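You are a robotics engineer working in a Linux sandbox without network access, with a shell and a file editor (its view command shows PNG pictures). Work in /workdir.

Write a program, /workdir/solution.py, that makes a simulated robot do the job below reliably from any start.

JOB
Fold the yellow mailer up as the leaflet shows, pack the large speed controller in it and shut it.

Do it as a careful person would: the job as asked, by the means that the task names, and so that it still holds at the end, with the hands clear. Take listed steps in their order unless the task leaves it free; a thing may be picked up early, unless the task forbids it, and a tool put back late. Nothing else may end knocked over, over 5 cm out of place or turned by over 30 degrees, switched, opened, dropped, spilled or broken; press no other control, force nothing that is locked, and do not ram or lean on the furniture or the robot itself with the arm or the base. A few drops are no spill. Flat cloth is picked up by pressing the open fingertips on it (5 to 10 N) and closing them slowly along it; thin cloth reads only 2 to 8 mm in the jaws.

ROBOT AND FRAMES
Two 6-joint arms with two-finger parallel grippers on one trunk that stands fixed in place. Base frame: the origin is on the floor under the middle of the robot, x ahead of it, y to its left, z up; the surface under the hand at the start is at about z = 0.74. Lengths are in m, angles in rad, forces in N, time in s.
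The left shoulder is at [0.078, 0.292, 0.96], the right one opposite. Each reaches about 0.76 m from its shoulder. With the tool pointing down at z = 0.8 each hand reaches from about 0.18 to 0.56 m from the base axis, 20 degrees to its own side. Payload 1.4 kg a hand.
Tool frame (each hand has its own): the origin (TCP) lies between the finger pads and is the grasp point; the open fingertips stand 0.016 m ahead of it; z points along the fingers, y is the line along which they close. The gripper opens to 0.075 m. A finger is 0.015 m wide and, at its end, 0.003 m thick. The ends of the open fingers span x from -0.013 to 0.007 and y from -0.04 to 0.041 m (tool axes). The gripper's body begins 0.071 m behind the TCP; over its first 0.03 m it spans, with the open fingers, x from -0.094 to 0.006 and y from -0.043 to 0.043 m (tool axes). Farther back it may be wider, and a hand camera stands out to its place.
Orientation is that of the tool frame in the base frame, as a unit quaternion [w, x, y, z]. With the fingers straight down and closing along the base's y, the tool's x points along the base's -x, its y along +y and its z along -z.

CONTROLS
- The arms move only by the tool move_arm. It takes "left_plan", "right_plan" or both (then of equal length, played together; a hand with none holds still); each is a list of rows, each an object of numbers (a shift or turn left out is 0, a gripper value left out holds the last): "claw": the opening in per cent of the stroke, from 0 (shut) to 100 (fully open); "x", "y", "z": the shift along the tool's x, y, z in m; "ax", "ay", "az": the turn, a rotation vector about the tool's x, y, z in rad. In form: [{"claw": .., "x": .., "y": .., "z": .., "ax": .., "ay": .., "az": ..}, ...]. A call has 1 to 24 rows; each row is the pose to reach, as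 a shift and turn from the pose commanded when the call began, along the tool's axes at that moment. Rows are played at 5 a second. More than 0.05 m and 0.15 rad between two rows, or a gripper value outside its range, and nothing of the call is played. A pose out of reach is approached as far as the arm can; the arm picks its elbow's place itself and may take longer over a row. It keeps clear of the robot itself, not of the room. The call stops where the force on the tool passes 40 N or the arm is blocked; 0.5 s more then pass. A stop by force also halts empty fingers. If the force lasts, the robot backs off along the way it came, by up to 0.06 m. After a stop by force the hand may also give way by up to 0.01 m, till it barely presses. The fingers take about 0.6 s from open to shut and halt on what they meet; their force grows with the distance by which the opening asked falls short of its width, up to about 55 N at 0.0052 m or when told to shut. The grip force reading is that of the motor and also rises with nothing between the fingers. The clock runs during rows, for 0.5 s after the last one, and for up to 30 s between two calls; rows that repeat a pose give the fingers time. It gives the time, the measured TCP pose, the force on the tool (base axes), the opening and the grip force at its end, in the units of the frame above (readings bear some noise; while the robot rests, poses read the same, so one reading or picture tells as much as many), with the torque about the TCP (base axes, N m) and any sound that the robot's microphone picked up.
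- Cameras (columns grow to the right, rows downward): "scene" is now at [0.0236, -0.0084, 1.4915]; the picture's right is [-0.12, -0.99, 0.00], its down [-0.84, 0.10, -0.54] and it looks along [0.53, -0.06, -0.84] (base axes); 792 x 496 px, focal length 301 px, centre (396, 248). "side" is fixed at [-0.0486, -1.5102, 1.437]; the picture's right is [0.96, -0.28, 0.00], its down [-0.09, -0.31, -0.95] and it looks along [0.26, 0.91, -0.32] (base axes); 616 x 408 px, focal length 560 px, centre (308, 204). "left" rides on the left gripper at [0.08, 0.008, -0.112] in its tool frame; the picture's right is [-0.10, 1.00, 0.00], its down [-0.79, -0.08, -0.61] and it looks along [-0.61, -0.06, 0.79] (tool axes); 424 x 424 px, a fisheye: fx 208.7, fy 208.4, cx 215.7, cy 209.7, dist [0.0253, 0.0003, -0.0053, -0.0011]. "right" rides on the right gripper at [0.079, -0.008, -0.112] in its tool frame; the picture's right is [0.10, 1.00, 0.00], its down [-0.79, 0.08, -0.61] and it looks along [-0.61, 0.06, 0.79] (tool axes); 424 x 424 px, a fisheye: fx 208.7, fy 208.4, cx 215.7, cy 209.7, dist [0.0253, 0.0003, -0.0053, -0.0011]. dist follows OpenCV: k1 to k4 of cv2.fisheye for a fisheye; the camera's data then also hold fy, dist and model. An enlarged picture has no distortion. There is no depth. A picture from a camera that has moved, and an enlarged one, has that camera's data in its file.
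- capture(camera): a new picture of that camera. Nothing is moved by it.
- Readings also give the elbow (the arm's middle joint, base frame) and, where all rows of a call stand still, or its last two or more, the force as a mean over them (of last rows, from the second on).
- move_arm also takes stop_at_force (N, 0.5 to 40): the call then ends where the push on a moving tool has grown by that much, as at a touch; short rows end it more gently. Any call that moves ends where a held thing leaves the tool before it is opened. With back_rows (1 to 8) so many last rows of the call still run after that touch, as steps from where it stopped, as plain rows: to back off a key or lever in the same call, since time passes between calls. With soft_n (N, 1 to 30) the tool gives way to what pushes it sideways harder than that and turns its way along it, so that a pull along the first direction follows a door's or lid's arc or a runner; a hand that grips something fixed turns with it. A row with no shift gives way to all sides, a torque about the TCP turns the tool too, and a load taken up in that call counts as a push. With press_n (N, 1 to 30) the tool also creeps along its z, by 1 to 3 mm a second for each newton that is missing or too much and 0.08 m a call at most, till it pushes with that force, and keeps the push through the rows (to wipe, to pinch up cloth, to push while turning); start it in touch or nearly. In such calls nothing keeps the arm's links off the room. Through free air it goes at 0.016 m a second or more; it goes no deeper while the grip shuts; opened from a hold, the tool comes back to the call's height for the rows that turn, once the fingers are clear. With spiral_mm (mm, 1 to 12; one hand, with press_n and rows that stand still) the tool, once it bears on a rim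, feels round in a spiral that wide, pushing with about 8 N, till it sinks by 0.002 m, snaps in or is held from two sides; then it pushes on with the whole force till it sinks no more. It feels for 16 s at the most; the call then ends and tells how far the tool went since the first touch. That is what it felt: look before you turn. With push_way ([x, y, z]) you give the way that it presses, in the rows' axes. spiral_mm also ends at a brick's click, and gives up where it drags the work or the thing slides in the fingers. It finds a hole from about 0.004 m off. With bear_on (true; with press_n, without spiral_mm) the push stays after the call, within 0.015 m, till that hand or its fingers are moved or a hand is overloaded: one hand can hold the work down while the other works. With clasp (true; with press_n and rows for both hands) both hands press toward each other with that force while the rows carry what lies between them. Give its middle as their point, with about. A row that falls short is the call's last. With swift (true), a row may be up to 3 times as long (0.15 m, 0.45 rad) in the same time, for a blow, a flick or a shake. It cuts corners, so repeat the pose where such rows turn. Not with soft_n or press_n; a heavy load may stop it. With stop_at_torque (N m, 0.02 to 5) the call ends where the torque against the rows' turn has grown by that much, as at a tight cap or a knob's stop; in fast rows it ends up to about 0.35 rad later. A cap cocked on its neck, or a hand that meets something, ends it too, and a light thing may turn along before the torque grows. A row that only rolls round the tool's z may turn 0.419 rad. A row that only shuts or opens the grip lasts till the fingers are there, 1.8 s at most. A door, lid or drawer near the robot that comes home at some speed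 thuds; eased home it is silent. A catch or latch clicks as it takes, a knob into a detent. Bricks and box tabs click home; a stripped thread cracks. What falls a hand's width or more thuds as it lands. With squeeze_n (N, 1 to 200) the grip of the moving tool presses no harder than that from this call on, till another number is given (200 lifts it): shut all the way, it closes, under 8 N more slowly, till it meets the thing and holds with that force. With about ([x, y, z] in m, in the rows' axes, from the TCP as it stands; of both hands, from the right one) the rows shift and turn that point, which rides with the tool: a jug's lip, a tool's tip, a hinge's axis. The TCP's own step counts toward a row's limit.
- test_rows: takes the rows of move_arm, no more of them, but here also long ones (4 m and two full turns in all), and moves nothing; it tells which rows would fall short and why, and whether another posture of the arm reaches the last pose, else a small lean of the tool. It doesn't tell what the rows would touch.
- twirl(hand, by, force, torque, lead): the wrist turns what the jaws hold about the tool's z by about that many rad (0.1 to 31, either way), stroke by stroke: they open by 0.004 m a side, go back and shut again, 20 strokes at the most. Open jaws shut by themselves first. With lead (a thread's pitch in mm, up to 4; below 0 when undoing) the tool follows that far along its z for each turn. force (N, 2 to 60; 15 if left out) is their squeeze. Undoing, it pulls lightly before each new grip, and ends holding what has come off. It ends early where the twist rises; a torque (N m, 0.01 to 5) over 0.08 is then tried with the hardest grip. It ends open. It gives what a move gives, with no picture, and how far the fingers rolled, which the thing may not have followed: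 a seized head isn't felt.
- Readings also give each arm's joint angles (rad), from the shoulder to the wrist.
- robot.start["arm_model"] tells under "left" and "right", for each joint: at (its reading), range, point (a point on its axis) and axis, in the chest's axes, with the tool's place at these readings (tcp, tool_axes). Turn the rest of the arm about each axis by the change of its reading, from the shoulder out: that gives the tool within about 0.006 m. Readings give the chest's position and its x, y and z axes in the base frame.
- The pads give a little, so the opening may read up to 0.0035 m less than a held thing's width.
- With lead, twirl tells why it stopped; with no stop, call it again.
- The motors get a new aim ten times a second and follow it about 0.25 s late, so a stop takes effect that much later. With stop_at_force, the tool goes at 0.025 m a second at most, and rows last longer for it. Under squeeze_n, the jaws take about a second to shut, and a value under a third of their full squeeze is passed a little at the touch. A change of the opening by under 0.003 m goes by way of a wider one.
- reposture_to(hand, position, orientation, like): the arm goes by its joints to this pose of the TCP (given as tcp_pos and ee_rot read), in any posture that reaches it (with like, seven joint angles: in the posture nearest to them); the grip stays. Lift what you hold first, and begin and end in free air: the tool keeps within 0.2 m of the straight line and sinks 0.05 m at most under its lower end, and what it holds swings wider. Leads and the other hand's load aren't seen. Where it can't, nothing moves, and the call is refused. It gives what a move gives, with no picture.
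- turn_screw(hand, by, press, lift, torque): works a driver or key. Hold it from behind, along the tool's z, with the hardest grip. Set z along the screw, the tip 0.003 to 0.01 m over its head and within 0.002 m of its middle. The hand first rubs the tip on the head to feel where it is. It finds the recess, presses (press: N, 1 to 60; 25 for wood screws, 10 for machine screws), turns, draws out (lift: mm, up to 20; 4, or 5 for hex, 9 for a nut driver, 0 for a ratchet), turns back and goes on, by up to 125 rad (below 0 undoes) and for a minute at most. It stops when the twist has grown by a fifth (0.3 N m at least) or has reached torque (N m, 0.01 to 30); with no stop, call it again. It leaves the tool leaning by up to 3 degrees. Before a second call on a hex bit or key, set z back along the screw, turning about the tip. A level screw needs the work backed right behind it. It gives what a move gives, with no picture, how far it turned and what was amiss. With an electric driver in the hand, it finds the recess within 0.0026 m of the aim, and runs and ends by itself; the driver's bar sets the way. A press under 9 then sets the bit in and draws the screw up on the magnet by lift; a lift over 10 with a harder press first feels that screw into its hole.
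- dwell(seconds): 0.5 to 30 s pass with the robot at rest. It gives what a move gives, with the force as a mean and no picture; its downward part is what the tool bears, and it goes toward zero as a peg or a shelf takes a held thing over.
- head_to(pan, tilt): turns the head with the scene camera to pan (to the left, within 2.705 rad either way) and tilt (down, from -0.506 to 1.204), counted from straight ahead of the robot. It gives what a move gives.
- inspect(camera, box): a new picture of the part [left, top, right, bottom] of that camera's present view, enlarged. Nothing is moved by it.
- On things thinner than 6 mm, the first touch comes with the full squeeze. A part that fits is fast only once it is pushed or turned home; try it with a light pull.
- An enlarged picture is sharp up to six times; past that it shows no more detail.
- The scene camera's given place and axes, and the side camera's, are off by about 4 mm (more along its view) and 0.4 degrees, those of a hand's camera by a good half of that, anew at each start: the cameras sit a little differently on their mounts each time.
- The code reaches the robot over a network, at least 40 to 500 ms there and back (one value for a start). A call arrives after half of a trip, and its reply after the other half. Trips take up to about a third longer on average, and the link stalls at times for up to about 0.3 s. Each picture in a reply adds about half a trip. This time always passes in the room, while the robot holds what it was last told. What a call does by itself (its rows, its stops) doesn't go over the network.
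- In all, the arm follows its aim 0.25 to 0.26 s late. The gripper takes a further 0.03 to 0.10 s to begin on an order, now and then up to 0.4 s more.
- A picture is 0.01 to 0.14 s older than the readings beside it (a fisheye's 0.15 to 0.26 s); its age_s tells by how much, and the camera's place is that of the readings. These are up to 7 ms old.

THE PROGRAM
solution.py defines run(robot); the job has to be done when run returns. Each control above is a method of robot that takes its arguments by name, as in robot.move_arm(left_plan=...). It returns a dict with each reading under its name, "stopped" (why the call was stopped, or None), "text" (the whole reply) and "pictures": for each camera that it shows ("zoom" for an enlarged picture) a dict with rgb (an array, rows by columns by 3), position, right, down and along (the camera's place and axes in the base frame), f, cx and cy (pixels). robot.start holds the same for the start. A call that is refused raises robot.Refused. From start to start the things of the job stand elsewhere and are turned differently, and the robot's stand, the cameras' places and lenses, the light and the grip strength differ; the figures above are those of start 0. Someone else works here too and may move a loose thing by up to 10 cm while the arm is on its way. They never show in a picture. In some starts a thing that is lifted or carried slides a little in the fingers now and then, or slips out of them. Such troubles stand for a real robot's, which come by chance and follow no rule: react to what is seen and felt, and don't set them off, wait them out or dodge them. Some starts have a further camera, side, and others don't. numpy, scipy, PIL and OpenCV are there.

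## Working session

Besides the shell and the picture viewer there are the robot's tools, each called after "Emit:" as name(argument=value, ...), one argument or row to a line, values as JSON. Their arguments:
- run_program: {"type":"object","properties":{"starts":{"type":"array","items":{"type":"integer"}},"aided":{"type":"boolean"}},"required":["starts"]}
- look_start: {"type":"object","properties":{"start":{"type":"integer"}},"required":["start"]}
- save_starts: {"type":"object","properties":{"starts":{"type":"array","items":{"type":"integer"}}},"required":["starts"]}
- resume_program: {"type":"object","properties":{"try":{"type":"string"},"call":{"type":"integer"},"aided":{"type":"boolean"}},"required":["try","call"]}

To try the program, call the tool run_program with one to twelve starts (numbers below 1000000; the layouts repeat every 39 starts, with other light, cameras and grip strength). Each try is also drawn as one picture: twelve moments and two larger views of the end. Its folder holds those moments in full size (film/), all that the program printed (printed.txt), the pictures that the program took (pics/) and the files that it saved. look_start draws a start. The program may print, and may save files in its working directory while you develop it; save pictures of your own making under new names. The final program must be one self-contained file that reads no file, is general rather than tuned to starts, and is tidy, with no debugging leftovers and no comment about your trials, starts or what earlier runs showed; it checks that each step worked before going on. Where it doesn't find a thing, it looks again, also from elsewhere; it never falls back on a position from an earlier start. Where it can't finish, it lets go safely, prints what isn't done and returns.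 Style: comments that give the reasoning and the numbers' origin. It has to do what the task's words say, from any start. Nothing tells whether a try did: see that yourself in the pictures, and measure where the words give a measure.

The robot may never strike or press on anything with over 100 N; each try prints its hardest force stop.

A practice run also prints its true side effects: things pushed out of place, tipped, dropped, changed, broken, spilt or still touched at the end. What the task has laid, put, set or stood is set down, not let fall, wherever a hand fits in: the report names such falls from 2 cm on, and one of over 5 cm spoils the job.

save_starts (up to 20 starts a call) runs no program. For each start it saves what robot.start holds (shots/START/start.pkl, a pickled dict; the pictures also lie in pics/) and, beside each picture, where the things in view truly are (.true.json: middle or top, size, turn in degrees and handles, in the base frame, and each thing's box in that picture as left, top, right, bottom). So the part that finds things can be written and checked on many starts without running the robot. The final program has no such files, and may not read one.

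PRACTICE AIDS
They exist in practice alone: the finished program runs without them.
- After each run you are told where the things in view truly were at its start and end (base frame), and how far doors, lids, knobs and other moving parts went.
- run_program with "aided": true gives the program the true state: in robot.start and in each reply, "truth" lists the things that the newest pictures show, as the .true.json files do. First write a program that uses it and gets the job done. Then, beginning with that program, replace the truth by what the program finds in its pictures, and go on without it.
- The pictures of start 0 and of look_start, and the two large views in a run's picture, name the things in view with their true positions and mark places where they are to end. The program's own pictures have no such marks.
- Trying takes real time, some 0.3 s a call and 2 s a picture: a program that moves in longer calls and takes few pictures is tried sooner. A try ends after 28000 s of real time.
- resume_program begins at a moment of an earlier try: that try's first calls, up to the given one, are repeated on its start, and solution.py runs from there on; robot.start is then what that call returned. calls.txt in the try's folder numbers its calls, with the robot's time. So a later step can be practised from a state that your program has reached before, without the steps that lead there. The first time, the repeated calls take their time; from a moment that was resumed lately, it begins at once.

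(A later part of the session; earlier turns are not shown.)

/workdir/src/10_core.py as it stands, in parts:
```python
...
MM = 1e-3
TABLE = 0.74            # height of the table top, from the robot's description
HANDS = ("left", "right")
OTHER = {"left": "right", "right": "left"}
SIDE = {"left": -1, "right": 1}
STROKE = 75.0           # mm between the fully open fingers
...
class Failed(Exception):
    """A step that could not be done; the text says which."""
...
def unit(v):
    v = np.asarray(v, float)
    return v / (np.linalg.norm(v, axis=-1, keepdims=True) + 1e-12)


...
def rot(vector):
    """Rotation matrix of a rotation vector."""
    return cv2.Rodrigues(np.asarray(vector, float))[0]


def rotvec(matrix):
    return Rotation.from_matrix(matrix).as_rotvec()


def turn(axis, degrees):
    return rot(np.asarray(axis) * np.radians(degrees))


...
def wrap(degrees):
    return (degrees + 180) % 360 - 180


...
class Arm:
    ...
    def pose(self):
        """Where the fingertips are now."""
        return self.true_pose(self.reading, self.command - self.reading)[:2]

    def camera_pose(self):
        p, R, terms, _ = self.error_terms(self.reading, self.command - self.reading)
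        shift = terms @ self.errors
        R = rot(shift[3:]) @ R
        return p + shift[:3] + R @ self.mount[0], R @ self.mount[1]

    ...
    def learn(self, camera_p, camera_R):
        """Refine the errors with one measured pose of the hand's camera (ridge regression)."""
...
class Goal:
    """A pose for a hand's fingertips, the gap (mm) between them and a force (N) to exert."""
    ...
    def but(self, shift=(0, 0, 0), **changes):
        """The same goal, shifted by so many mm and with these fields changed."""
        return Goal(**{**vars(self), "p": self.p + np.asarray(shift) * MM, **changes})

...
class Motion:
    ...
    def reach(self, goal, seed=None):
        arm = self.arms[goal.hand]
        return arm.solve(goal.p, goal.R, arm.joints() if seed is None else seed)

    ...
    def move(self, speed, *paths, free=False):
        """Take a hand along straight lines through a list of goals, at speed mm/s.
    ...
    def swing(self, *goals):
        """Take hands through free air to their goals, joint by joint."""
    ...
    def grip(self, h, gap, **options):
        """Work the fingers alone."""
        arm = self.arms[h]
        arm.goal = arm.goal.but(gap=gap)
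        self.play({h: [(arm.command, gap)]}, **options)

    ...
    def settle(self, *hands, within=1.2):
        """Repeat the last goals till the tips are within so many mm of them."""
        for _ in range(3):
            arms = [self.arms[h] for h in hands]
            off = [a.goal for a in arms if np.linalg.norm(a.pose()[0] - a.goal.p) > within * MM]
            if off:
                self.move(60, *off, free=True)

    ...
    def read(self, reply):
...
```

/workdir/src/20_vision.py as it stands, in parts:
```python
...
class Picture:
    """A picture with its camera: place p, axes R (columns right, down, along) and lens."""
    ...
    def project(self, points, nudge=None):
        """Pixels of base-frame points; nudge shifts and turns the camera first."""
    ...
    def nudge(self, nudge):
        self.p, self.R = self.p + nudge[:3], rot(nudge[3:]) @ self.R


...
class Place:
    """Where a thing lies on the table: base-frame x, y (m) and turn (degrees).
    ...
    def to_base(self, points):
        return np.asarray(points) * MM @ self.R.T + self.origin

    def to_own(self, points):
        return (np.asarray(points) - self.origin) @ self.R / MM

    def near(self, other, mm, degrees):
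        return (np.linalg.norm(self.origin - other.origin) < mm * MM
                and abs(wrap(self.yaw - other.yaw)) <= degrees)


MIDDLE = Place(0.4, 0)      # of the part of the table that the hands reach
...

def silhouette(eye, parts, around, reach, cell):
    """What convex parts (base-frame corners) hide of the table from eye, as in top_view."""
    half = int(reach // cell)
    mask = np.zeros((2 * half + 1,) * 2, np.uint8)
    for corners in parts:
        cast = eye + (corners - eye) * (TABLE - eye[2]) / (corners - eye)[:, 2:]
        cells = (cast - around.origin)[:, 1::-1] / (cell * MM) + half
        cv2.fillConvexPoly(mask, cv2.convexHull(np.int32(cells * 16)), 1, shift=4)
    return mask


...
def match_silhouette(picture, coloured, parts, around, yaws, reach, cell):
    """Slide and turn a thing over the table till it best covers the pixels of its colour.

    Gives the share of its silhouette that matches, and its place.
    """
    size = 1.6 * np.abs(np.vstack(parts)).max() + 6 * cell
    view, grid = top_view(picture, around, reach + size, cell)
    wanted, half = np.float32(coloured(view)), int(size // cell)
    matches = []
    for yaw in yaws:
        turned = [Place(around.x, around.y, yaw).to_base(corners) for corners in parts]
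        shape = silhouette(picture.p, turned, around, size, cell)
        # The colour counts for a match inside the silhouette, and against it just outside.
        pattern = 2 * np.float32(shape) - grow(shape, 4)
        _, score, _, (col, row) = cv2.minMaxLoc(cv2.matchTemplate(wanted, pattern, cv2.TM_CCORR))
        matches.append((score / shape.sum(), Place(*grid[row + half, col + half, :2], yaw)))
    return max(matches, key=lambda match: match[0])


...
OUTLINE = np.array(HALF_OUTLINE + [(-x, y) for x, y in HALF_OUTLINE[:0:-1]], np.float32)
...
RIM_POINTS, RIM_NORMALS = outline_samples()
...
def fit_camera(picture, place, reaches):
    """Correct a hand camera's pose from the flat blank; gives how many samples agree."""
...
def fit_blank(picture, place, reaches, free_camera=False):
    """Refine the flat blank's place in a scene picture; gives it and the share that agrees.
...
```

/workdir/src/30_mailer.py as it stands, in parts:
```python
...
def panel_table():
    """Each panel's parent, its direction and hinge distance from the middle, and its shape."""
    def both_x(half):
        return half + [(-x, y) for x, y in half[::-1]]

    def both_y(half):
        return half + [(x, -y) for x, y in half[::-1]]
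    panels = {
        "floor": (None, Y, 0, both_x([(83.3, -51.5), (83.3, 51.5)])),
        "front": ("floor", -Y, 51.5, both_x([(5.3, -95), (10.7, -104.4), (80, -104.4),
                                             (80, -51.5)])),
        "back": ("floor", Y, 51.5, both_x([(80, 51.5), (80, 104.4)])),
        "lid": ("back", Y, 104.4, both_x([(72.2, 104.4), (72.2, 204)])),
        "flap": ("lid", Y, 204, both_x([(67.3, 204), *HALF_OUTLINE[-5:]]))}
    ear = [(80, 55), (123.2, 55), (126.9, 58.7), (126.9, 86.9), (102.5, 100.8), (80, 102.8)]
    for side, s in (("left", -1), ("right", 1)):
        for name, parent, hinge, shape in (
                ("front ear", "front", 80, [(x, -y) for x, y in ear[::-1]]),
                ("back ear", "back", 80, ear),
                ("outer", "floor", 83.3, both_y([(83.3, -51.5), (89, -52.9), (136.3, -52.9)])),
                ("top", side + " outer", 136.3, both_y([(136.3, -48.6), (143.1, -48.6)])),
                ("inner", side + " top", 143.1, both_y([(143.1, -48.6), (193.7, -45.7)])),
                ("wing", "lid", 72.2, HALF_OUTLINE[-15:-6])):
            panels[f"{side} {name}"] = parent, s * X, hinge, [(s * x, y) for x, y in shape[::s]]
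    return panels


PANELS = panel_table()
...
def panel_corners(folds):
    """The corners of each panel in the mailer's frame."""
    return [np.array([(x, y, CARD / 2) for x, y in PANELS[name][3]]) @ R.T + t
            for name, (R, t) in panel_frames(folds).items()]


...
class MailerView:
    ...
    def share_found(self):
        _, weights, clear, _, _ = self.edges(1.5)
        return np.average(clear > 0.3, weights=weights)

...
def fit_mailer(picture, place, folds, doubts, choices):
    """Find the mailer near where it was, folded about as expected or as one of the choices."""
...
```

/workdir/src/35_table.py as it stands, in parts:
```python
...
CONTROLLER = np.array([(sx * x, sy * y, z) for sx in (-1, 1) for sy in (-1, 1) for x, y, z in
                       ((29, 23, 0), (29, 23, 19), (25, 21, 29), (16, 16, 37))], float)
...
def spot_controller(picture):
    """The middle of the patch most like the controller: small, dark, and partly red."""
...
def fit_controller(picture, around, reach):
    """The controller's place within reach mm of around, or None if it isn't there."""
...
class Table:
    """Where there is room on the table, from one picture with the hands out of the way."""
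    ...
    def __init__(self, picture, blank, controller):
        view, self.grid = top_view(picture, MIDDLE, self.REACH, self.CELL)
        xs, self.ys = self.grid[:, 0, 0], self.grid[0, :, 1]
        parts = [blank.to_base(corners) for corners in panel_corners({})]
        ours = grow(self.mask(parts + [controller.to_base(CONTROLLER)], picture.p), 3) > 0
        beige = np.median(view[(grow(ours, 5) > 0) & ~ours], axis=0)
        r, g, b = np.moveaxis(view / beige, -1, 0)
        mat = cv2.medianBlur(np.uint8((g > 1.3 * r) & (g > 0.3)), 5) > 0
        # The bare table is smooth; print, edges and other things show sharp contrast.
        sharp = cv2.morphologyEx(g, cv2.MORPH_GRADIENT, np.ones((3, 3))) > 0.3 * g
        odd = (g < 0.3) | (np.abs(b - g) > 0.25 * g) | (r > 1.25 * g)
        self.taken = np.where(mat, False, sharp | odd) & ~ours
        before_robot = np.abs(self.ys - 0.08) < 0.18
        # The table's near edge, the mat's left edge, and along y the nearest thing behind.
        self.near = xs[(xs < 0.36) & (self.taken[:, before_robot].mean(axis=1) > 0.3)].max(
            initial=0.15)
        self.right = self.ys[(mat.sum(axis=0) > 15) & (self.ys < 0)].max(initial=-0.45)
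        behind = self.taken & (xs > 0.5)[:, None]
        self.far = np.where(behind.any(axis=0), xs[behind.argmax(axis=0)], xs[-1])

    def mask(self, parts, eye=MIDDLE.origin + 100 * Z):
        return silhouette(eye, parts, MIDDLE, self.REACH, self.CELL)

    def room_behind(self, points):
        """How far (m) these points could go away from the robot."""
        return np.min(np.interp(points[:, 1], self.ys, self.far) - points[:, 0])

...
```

```bash
cd /workdir && python3 - <<'PYEOF'
s=open('src/20_vision.py').read()
s=s.replace('''def silhouette(eye,''','''def cast(eye, points):
    """Where the rays from eye through these points meet the table."""
    return eye + (points - eye) * (TABLE - eye[2]) / (points - eye)[:, 2:]


def silhouette(eye,''')
s=s.replace('''        cast = eye + (corners - eye) * (TABLE - eye[2]) / (corners - eye)[:, 2:]
        cells = (cast - around.origin)''','''        cells = (cast(eye, corners) - around.origin)''')
s=s.replace('''    size = 1.6 * np.abs(np.vstack(parts)).max() + 6 * cell
''','''    turned = {yaw: [Place(around.x, around.y, yaw).to_base(part) for part in parts] for yaw in yaws}
    corners = np.vstack([np.vstack(parts) for parts in turned.values()])
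    size = np.abs(cast(picture.p, corners) - around.origin).max() / MM + 5 * cell
''').replace('''        turned = [Place(around.x, around.y, yaw).to_base(corners) for corners in parts]
        shape = silhouette(picture.p, turned, ''','''        shape = silhouette(picture.p, turned[yaw], ''')
open('src/20_vision.py','w').write(s)
s=open('src/30_mailer.py').read()
s=s.replace('''        "floor": (None, Y, 0, both_x''','''        # The floor's own "fold" is its tipping backward under the weight of the lid.
        "floor": (None, -Y, -51.5, both_x''')
open('src/30_mailer.py','w').write(s)
s=open('src/35_table.py').read()
s=s.replace('''        before_robot = np.abs(self.ys - 0.08) < 0.18
''','''        ahead = (np.abs(self.ys - 0.08) < 0.24) & ~ours & ~mat
        off_table = (self.taken & ahead).sum(axis=1) > 0.5 * ahead.sum(axis=1)
''').replace('''xs[(xs < 0.36) & (self.taken[:, before_robot].mean(axis=1) > 0.3)].max(
            initial=0.15)''','''xs[(xs < 0.36) & off_table].max(initial=0.19)''')
open('src/35_table.py','w').write(s)
PYEOF
cat > src/40_job.py <<'EOF'


# ---------------------------------------------------------------- looking and plain moves

def hand(bearing, outward=0, backward=0):
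    """A hand's axes in the mailer's frame.

    It points down with its camera toward bearing (degrees from x: 270 is toward the robot, 360
    outward); then its body leans by so many degrees toward x and toward y.  The fingers are
    straight on the camera's side and widen by 94 mm on the other, so that side needs room.
    """
    return rot(np.radians([-backward, outward, 0])) @ turn(Z, bearing) @ np.diag([1.0, -1, -1])


def angles(name, low, high):
    """Choices for one fold, for Bench.see."""
    return [{name: angle} for angle in range(low, high + 1, 3)]


class Bench(Motion):
    """Knows where things are, and how to put the hands on them."""

    def __init__(self, robot):
        super().__init__(robot)
        self.scene = self.table = self.place = self.controller = None
        self.scene_error = np.zeros(6)
        self.folds = dict.fromkeys(PANELS, 0.0)

    def overview(self):
        self.scene = Picture(self.robot.capture(camera="scene")["pictures"]["scene"])
        self.scene.nudge(self.scene_error)
        return self.scene

    def close_up(self, points, margin):
        """An enlarged scene picture that holds these base-frame points."""
        pixels = self.scene.project(points)
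        low = np.clip(pixels.min(axis=0) - margin, 0, self.scene.size - 20)
        high = np.clip(pixels.max(axis=0) + margin, low + 20, self.scene.size)
        reply = self.robot.inspect(camera="scene", box=[int(v) for v in (*low, *high)])
        picture = Picture(reply["pictures"]["zoom"])
        picture.nudge(self.scene_error)
        return picture

    def hand_picture(self, h):
        picture = Picture(self.robot.capture(camera=h)["pictures"][h])
        picture.p, picture.R = self.arms[h].camera_pose()
        return picture

    def find_blank(self):
        """Find the flat blank anywhere on the table, and correct the scene camera by it."""
        self.scene_error = np.zeros(6)
        _, place = match_silhouette(self.overview(), is_yellow, panel_corners({}), MIDDLE,
                                    range(-180, 180, 3), 480, 5)
        picture = self.close_up(place.to_base(RIM_POINTS), 12)
        p, R = picture.p, picture.R
        place, share = fit_blank(picture, place, (30, 15, 6, 3), free_camera=True)
        if share < 0.3:
            raise Failed("the flat mailer is not to be seen")
        self.place, self.scene_error = place, np.r_[picture.p - p, rotvec(picture.R @ R.T)]

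    def find_controller(self):
        """Find the controller anywhere on the table; if need be, with the hands elsewhere."""
        for ahead in (None, 0.25, 0.4):
            if ahead:
                self.park(ahead=ahead, aside=0.5)
            rough = spot_controller(self.overview())
            picture = self.close_up(rough.to_base(CONTROLLER), 45)
            self.controller = fit_controller(picture, rough, 40)
            if self.controller:
                return
        raise Failed("the speed controller is not to be seen")

    def see(self, *choices):
        """Measure the mailer's place and folds; each of choices lists folds to pick from."""
        corners = np.vstack([np.vstack(panel_corners({**self.folds, **choice}))
                             for choice in [{}] + sum(choices, [])[::5]])
        picture = self.close_up(self.place.to_base(corners), 20)
        # A crease that has never been bent stays flat; a bent one is slack by some degrees.
        doubts = {name: 8 if abs(angle) > 2 else 1 for name, angle in self.folds.items()}
        doubts["floor"] = 3 if 2 < self.folds["back"] < 70 else 0.1
        view = fit_mailer(picture, self.place, {**self.folds, "floor": 0}, doubts, choices)
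        if view.share_found() < 0.45:
            raise Failed("the mailer is not where or as it should be")
        self.place, self.folds = view.place, view.folds

    def calibrate(self, h):
        """Learn an arm's errors from what its camera sees of the flat blank in varied poses."""
        arm = self.arms[h]
        arm.sightings = []
        for x, y, z, bearing, outward, backward in (
                (0, 60, 130, 290, 0, 0), (30, 20, 110, 340, 35, 0), (-20, 80, 90, 270, 10, -20),
                (60, 0, 90, 300, 40, 10), (0, 30, 80, 360, 0, 10), (80, 60, 90, 320, 20, -25),
                (20, 60, 80, 250, 30, 0), (0, 20, 70, 310, 10, 0), (100, 0, 80, 270, 0, -10)):
            goal = self.at(h, (x, y, z), hand(bearing, outward, backward))
            if self.reach(goal) is not None:
                self.swing(goal)
                picture = self.hand_picture(h)
                reaches = (25, 14, 7, 3, 3) if len(arm.sightings) < 2 else (10, 5, 3, 3)
                if fit_camera(picture, self.place, reaches) > 100:
                    arm.learn(picture.p, picture.R)
        self.park(h)

    def at(self, h, p, R, gap=0, push=(0, 0, 0), finger=None):
        """A goal in the mailer's frame, given as for the right hand and mirrored for the left.

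        With finger, p is not between the fingertips but on the one that lies that way.
        """
        if finger is not None:
            p = p - R[:, 1] * np.sign(R[:, 1] @ finger) * gap / 2
        mirror = np.array([SIDE[h], 1, 1])
        R = mirror[:, None] * R * [1, SIDE[h], 1]
        return Goal(h, self.place.to_base(mirror * p), self.place.R @ R, gap,
                    self.place.R @ (mirror * push))

    def tips(self, h):
        """Where a hand's fingertips are, in the terms of at."""
        return self.place.to_own(self.arms[h].pose()[0]) * [SIDE[h], 1, 1]

    def beside(self, goal, shift):
        """A goal without force, shifted from this one in the terms of at."""
        return goal.but(self.place.R @ np.multiply(shift, [SIDE[goal.hand], 1, 1]), push=(0, 0, 0))

    def park(self, *hands, ahead=0.25, aside=0.38):
        """Take the hands well out of the scene camera's way."""
        self.swing(*(Goal(h, [ahead, -SIDE[h] * aside, 0.98], hand(180)) for h in hands or HANDS))

    def ready(self, *hands):
        """Hold the hands beside the mailer, clear of its raised lid and of the view on it."""
        self.swing(*(self.at(h, (230, -30, 120), hand(360, 25, -10)) for h in hands or HANDS))

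    def press(self, force, *goals, above=45, within=5):
        """Set hands down from above, gently, and then bear down with force."""
        self.swing(*(goal.but(above * Z) for goal in goals))
        doubt = 6 if self.arms[goals[0].hand].sightings else 14
        self.move(70, *(goal.but(doubt * Z) for goal in goals), free=True)
        self.settle(*(goal.hand for goal in goals), within=within)
        self.move(15, *([goal.but(push=-part * force * Z) for part in (0, 0.5, 1)]
                        for goal in goals))

    def lift(self, *hands, by=50):
        """Ease off, then rise."""
        goals = [self.arms[h].goal for h in hands]
        self.move(70, *([goal.but(push=goal.push * part) for part in (0.6, 0.3, 0.1, 0)]
                        + [self.beside(goal, by * Z)] for goal in goals))

    def work(self, speed, path, brace=0.6):
        """Move one hand while the other, bearing on the mailer, takes up its sideways push."""
        held = self.arms[OTHER[path[0].hand]].goal
        self.move(speed, path,
                  [held.but(push=[*-brace * goal.push[:2], held.push[2]]) for goal in path])

    def back_off(self):
        """After trouble: set down what is carried, let go, and draw the hands up and aside."""
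        self.options = {"squeeze_n": 200}
        for h, arm in sorted(self.arms.items(), key=lambda item: -item[1].pose()[0][2]):
            now = Goal(h, *arm.pose(), arm.gap)
            if self.carrying and arm.width > 30:
                self.carrying = False
                now = now.but(p=[*now.p[:2], TABLE + 12 * MM])
                self.options["stop_at_force"] = 12
                with suppress(Failed):
                    self.move(25, now)
            gap = min(STROKE, arm.width + 20) if arm.width > 1.5 else 0
            with suppress(Failed):
                self.move(60, [now.but(gap=gap), now.but(-40 * now.R[:, 2], gap=gap)])
                self.move(60, now.but(-90 * now.R[:, 2], gap=gap))
        self.carrying = False
        self.ready() if self.folds["back"] > 20 else self.park()

    def ensure(self, what, done, step, look, tries=3):
        """Do a step and look at the outcome, again if need be, till it is done."""
        trouble = "it did not stay so"
        for _ in range(tries):
            if done():
                return
            try:
                step()
            except (Failed, self.robot.Refused) as error:
                trouble = error
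                self.back_off()
            look()
        if not done():
            raise Failed(f"could not {what}: {trouble}")


# ---------------------------------------------------------------- making room

# Places on the flat blank (mm) where a fingertip has card for 22 mm all round.
SPOTS = np.array([(x, y, 6) for x in range(-165, 166, 15) for y in range(-80, 230, 15)
                  if cv2.pointPolygonTest(OUTLINE, (x, y), True) > 22])
# Round the mailer, the hands and their cameras come lower than the controller's top in here.
ELBOW_ROOM = np.array([(0, -200, 0), (380, -200, 0), (380, 60, 0), (200, 115, 0), (0, 115, 0)])
# Corners of a hand's body and camera (mm, from the fingertips, in the tool's axes).
HAND_CORNERS = np.array([(x, side * y, z) for side in (-1, 1) for x, y, z in
                         ((6, 63, -78), (-94, 63, -78), (100, 20, -120), (100, 20, -152))])


def clears_deck(goal):
    """The arms stand on a deck that reaches to x = 0.15 m and up to z = 0.89 m."""
    corners = goal.p + HAND_CORNERS * MM @ goal.R.T
    return np.all((corners[:, 0] > 0.17) | (corners[:, 2] > 0.92))


class Mover(Bench):
    """Slides the mailer and carries the controller."""

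    def slide_path(self, h, spots, places):
        """Goals that take a fingertip along with the mailer, from the best spot that allows it."""
        middle = places[len(places) // 2]
        # Far apart and on either side of the card's middle, the hands turn it most surely.
        ideal = middle.origin - SIDE[h] * 0.125 * Y
        distances = np.linalg.norm(middle.to_base(spots) - ideal, axis=1)
        R = turn(Z, -90) @ hand(270 + 90 * SIDE[h], 35 * SIDE[h], -8)
        for spot in spots[np.argsort(distances)[:np.sum(distances < 0.085)]]:
            path = [Goal(h, place.to_base(spot), R) for place in places]
            if all(goal.p[0] > self.table.near + 0.025 and clears_deck(goal)
                   and SIDE[h] * (place.y - goal.p[1]) > 0.06
                   for goal, place in zip(path, places)) \
                    and all(self.reach(goal.but(45 * Z)) is not None for goal in path):
                return path
        return None

    def slide(self, places, spots):
        """Press on the card with both hands, and slide it as far along places as they reach.

        Fingers grip card twice as well as card grips the table, so it follows them.
        """
        for count in range(min(len(places), 8), 1, -1):
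            paths = [self.slide_path(h, spots, places[:count]) for h in HANDS]
            if all(paths):
                break
        else:
            raise Failed("the hands do not reach the mailer")
        self.press(7, *(path[0] for path in paths))
        ways = [unit(np.gradient([goal.p for goal in path], axis=0)) for path in paths]
        self.move(40, *([goal.but(push=4 * way - 7 * Z) for goal, way in zip(*both)]
                        for both in zip(paths, ways)))
        self.lift(*HANDS)
        self.place = places[count - 1]

    def grasps(self, place, leans, quarters=range(4)):
        """Goals for the open right hand round the controller at place, the handiest first."""
        toward_foot = self.arms["right"].points[0] - place.origin
        home = np.degrees(np.arctan2(toward_foot[1], toward_foot[0]))
        options = []
        for lean in leans:
            for quarter in quarters:
                way = turn(Z, place.yaw + 90 * quarter)
                # Low on its base, and off its middle toward the straight side of the fingers.
                goal = Goal("right", place.origin + way @ [9 * MM, 0, 10 * MM],
                            way @ hand(0, lean), STROKE)
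                if clears_deck(goal) and all(self.reach(goal.but(up * Z)) is not None
                                             for up in (0, 65)):
                    awkward = abs(wrap(place.yaw + 90 * quarter - home)) + 2 * abs(lean - 30)
                    options.append((awkward + 30 * (quarter % 2), lean, goal))
        return [option[1:] for option in sorted(options, key=lambda option: option[0])]

    def pick_controller(self, leans):
        """Grip the controller and lift it clear of the table; gives the hand's lean."""
        options = self.grasps(self.controller, leans)
        if not options:
            raise Failed("the speed controller is out of reach")
        lean, goal = options[0]
        self.swing(goal.but(65 * Z))
        # It may have been moved meanwhile, so the hand's own camera has the last word.
        seen = fit_controller(self.hand_picture("right"), self.controller, 25)
        if not seen:
            raise Failed("the speed controller is no longer where it was")
        change = turn(Z, wrap(2 * (seen.yaw - self.controller.yaw)) / 2)
        goal = goal.but(p=seen.origin + change @ (goal.p - self.controller.origin),
                        R=change @ goal.R)
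        self.move(60, goal.but(40 * Z), free=True)
        self.settle("right")
        self.move(35, goal)
        self.grip("right", 0, squeeze_n=35)
        if not 38 < self.arms["right"].width < 62:      # it is 46 mm wide and 58 mm long
            raise Failed("the fingers missed the speed controller")
        self.carrying = True
        self.move(40, goal.but(18 * Z, gap=0))
        return lean

    def set_controller_down(self, goal):
        self.move(40, goal.but(10 * Z, gap=0))
        self.move(15, [goal.but(gap=0), goal.but(gap=0, push=-4 * Z)])
        self.carrying = False
        gap = min(STROKE, self.arms["right"].width + 18)
        self.options = {"squeeze_n": 200}
        self.move(15, goal.but(gap=0))
        self.grip("right", gap)
        self.move(60, goal.but(55 * Z - 20 * goal.R[:, 2], gap=gap))

    def clearance(self, route, stations):
        """For each cell of the table, how far (mm) it is from the card's way and the work."""
        parts = [place.to_base(part) for place in route for part in panel_corners({})]
        needed = self.table.mask(parts + [place.to_base(ELBOW_ROOM) for place in stations])
        return cv2.distanceTransform(1 - needed, cv2.DIST_L2, 5) * Table.CELL

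    def clear_controller(self, route, stations):
        """Set the controller aside if it is in the way, or awkward to pack from where it lies."""
        clearance = self.clearance(route, stations)

        def is_aside():
            cell = np.linalg.norm(self.table.grid - self.controller.origin, axis=-1).argmin()
            return clearance.flat[cell] > 40 and self.grasps(self.controller, [30])

        def set_aside():
            lean = self.pick_controller([30, 15, 0, 42, 52])
            # The clearest free spot in reach; 40 mm clear the controller's corners.
            free = cv2.distanceTransform(np.uint8(~self.table.taken), cv2.DIST_L2, 5) * Table.CELL
            merit = (np.minimum(np.minimum(clearance, free), 60)
                     - 50 * np.linalg.norm(self.table.grid - [0.5, -0.15, TABLE], axis=-1))
            for cell in np.argsort(-merit[::3, ::3], axis=None)[:400]:
                x, y, _ = self.table.grid[::3, ::3].reshape(-1, 3)[cell]
                for _, goal in self.grasps(Place(x, y, 190), [lean], [0]) if y < 0 else []:
                    self.move(80, goal.but(18 * Z, gap=0))
                    self.set_controller_down(goal)
                    return self.park("right")
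            raise Failed("there is no free spot in reach")
        self.ensure("set the speed controller aside", is_aside, set_aside, self.find_controller, 5)

    def survey(self):
        """Find the blank, the controller and the room on the table; look round if need be."""
        self.park()
        for pan in (0, 0.4, -0.4):
            self.robot.head_to(pan=pan, tilt=1.05)
            with suppress(Failed):
                self.find_blank()
                self.find_controller()
                self.table = Table(self.scene, self.place, self.controller)
                return
        raise Failed("could not find the flat mailer and the speed controller")

    def stations(self):
        """Where to lay the mailer for its front wall, for its back wall, and for the rest.

        Both hands reach all of it when its lid points away from the robot and it lies a little
        to the left.  The fingers need table 120 mm before its middle and 215 mm beside it.
        """
        y = max(0.065, self.table.right + 0.215)
        behind = np.array([(x, 290 if x < 0 else 270, 0) for x in range(-180, 71, 10)])
        back = 0.36 + min(0, self.table.room_behind(Place(0.36, y, -90).to_base(behind)))
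        front = max(back, self.table.near + 0.125)
        return Place(front, y, -90), Place(max(back, 0.28), y, -90), Place(0.395, 0.065, -87)

    def lay_out(self, station, later):
        """Bring the flat blank to its station, and calibrate both arms on it."""
        def stroke():
            route = self.table.route(self.place, station)
            self.clear_controller(route, [station, *later])
            self.slide(route, SPOTS)
            self.park()

        def look():
            self.find_blank()
            self.find_controller()
        for _ in range(3):
            self.ensure("slide the mailer into reach", lambda: self.place.near(station, 10, 4),
                        stroke, look, 9)
            self.clear_controller([station], [station, *later])
            for h in HANDS:
                self.calibrate(h)
            before = self.place
            self.see()
            if self.place.near(before, 3, 1) and all(len(arm.sightings) >= 5
                                                     for arm in self.arms.values()):
                return
            look()
        raise Failed("could not calibrate the hands on the flat mailer")

    def shift(self, station):
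        """Slide the partly folded mailer by its side walls, which still lie flat."""
        def stroke():
            self.slide([self.place, station], np.array([(-118, -10, 6), (118, -10, 6)]))
            self.ready()
        self.ensure("slide the mailer on", lambda: self.place.near(station, 10, 3.5),
                    stroke, self.see, 4)
EOF
```

```text
(no output)
```

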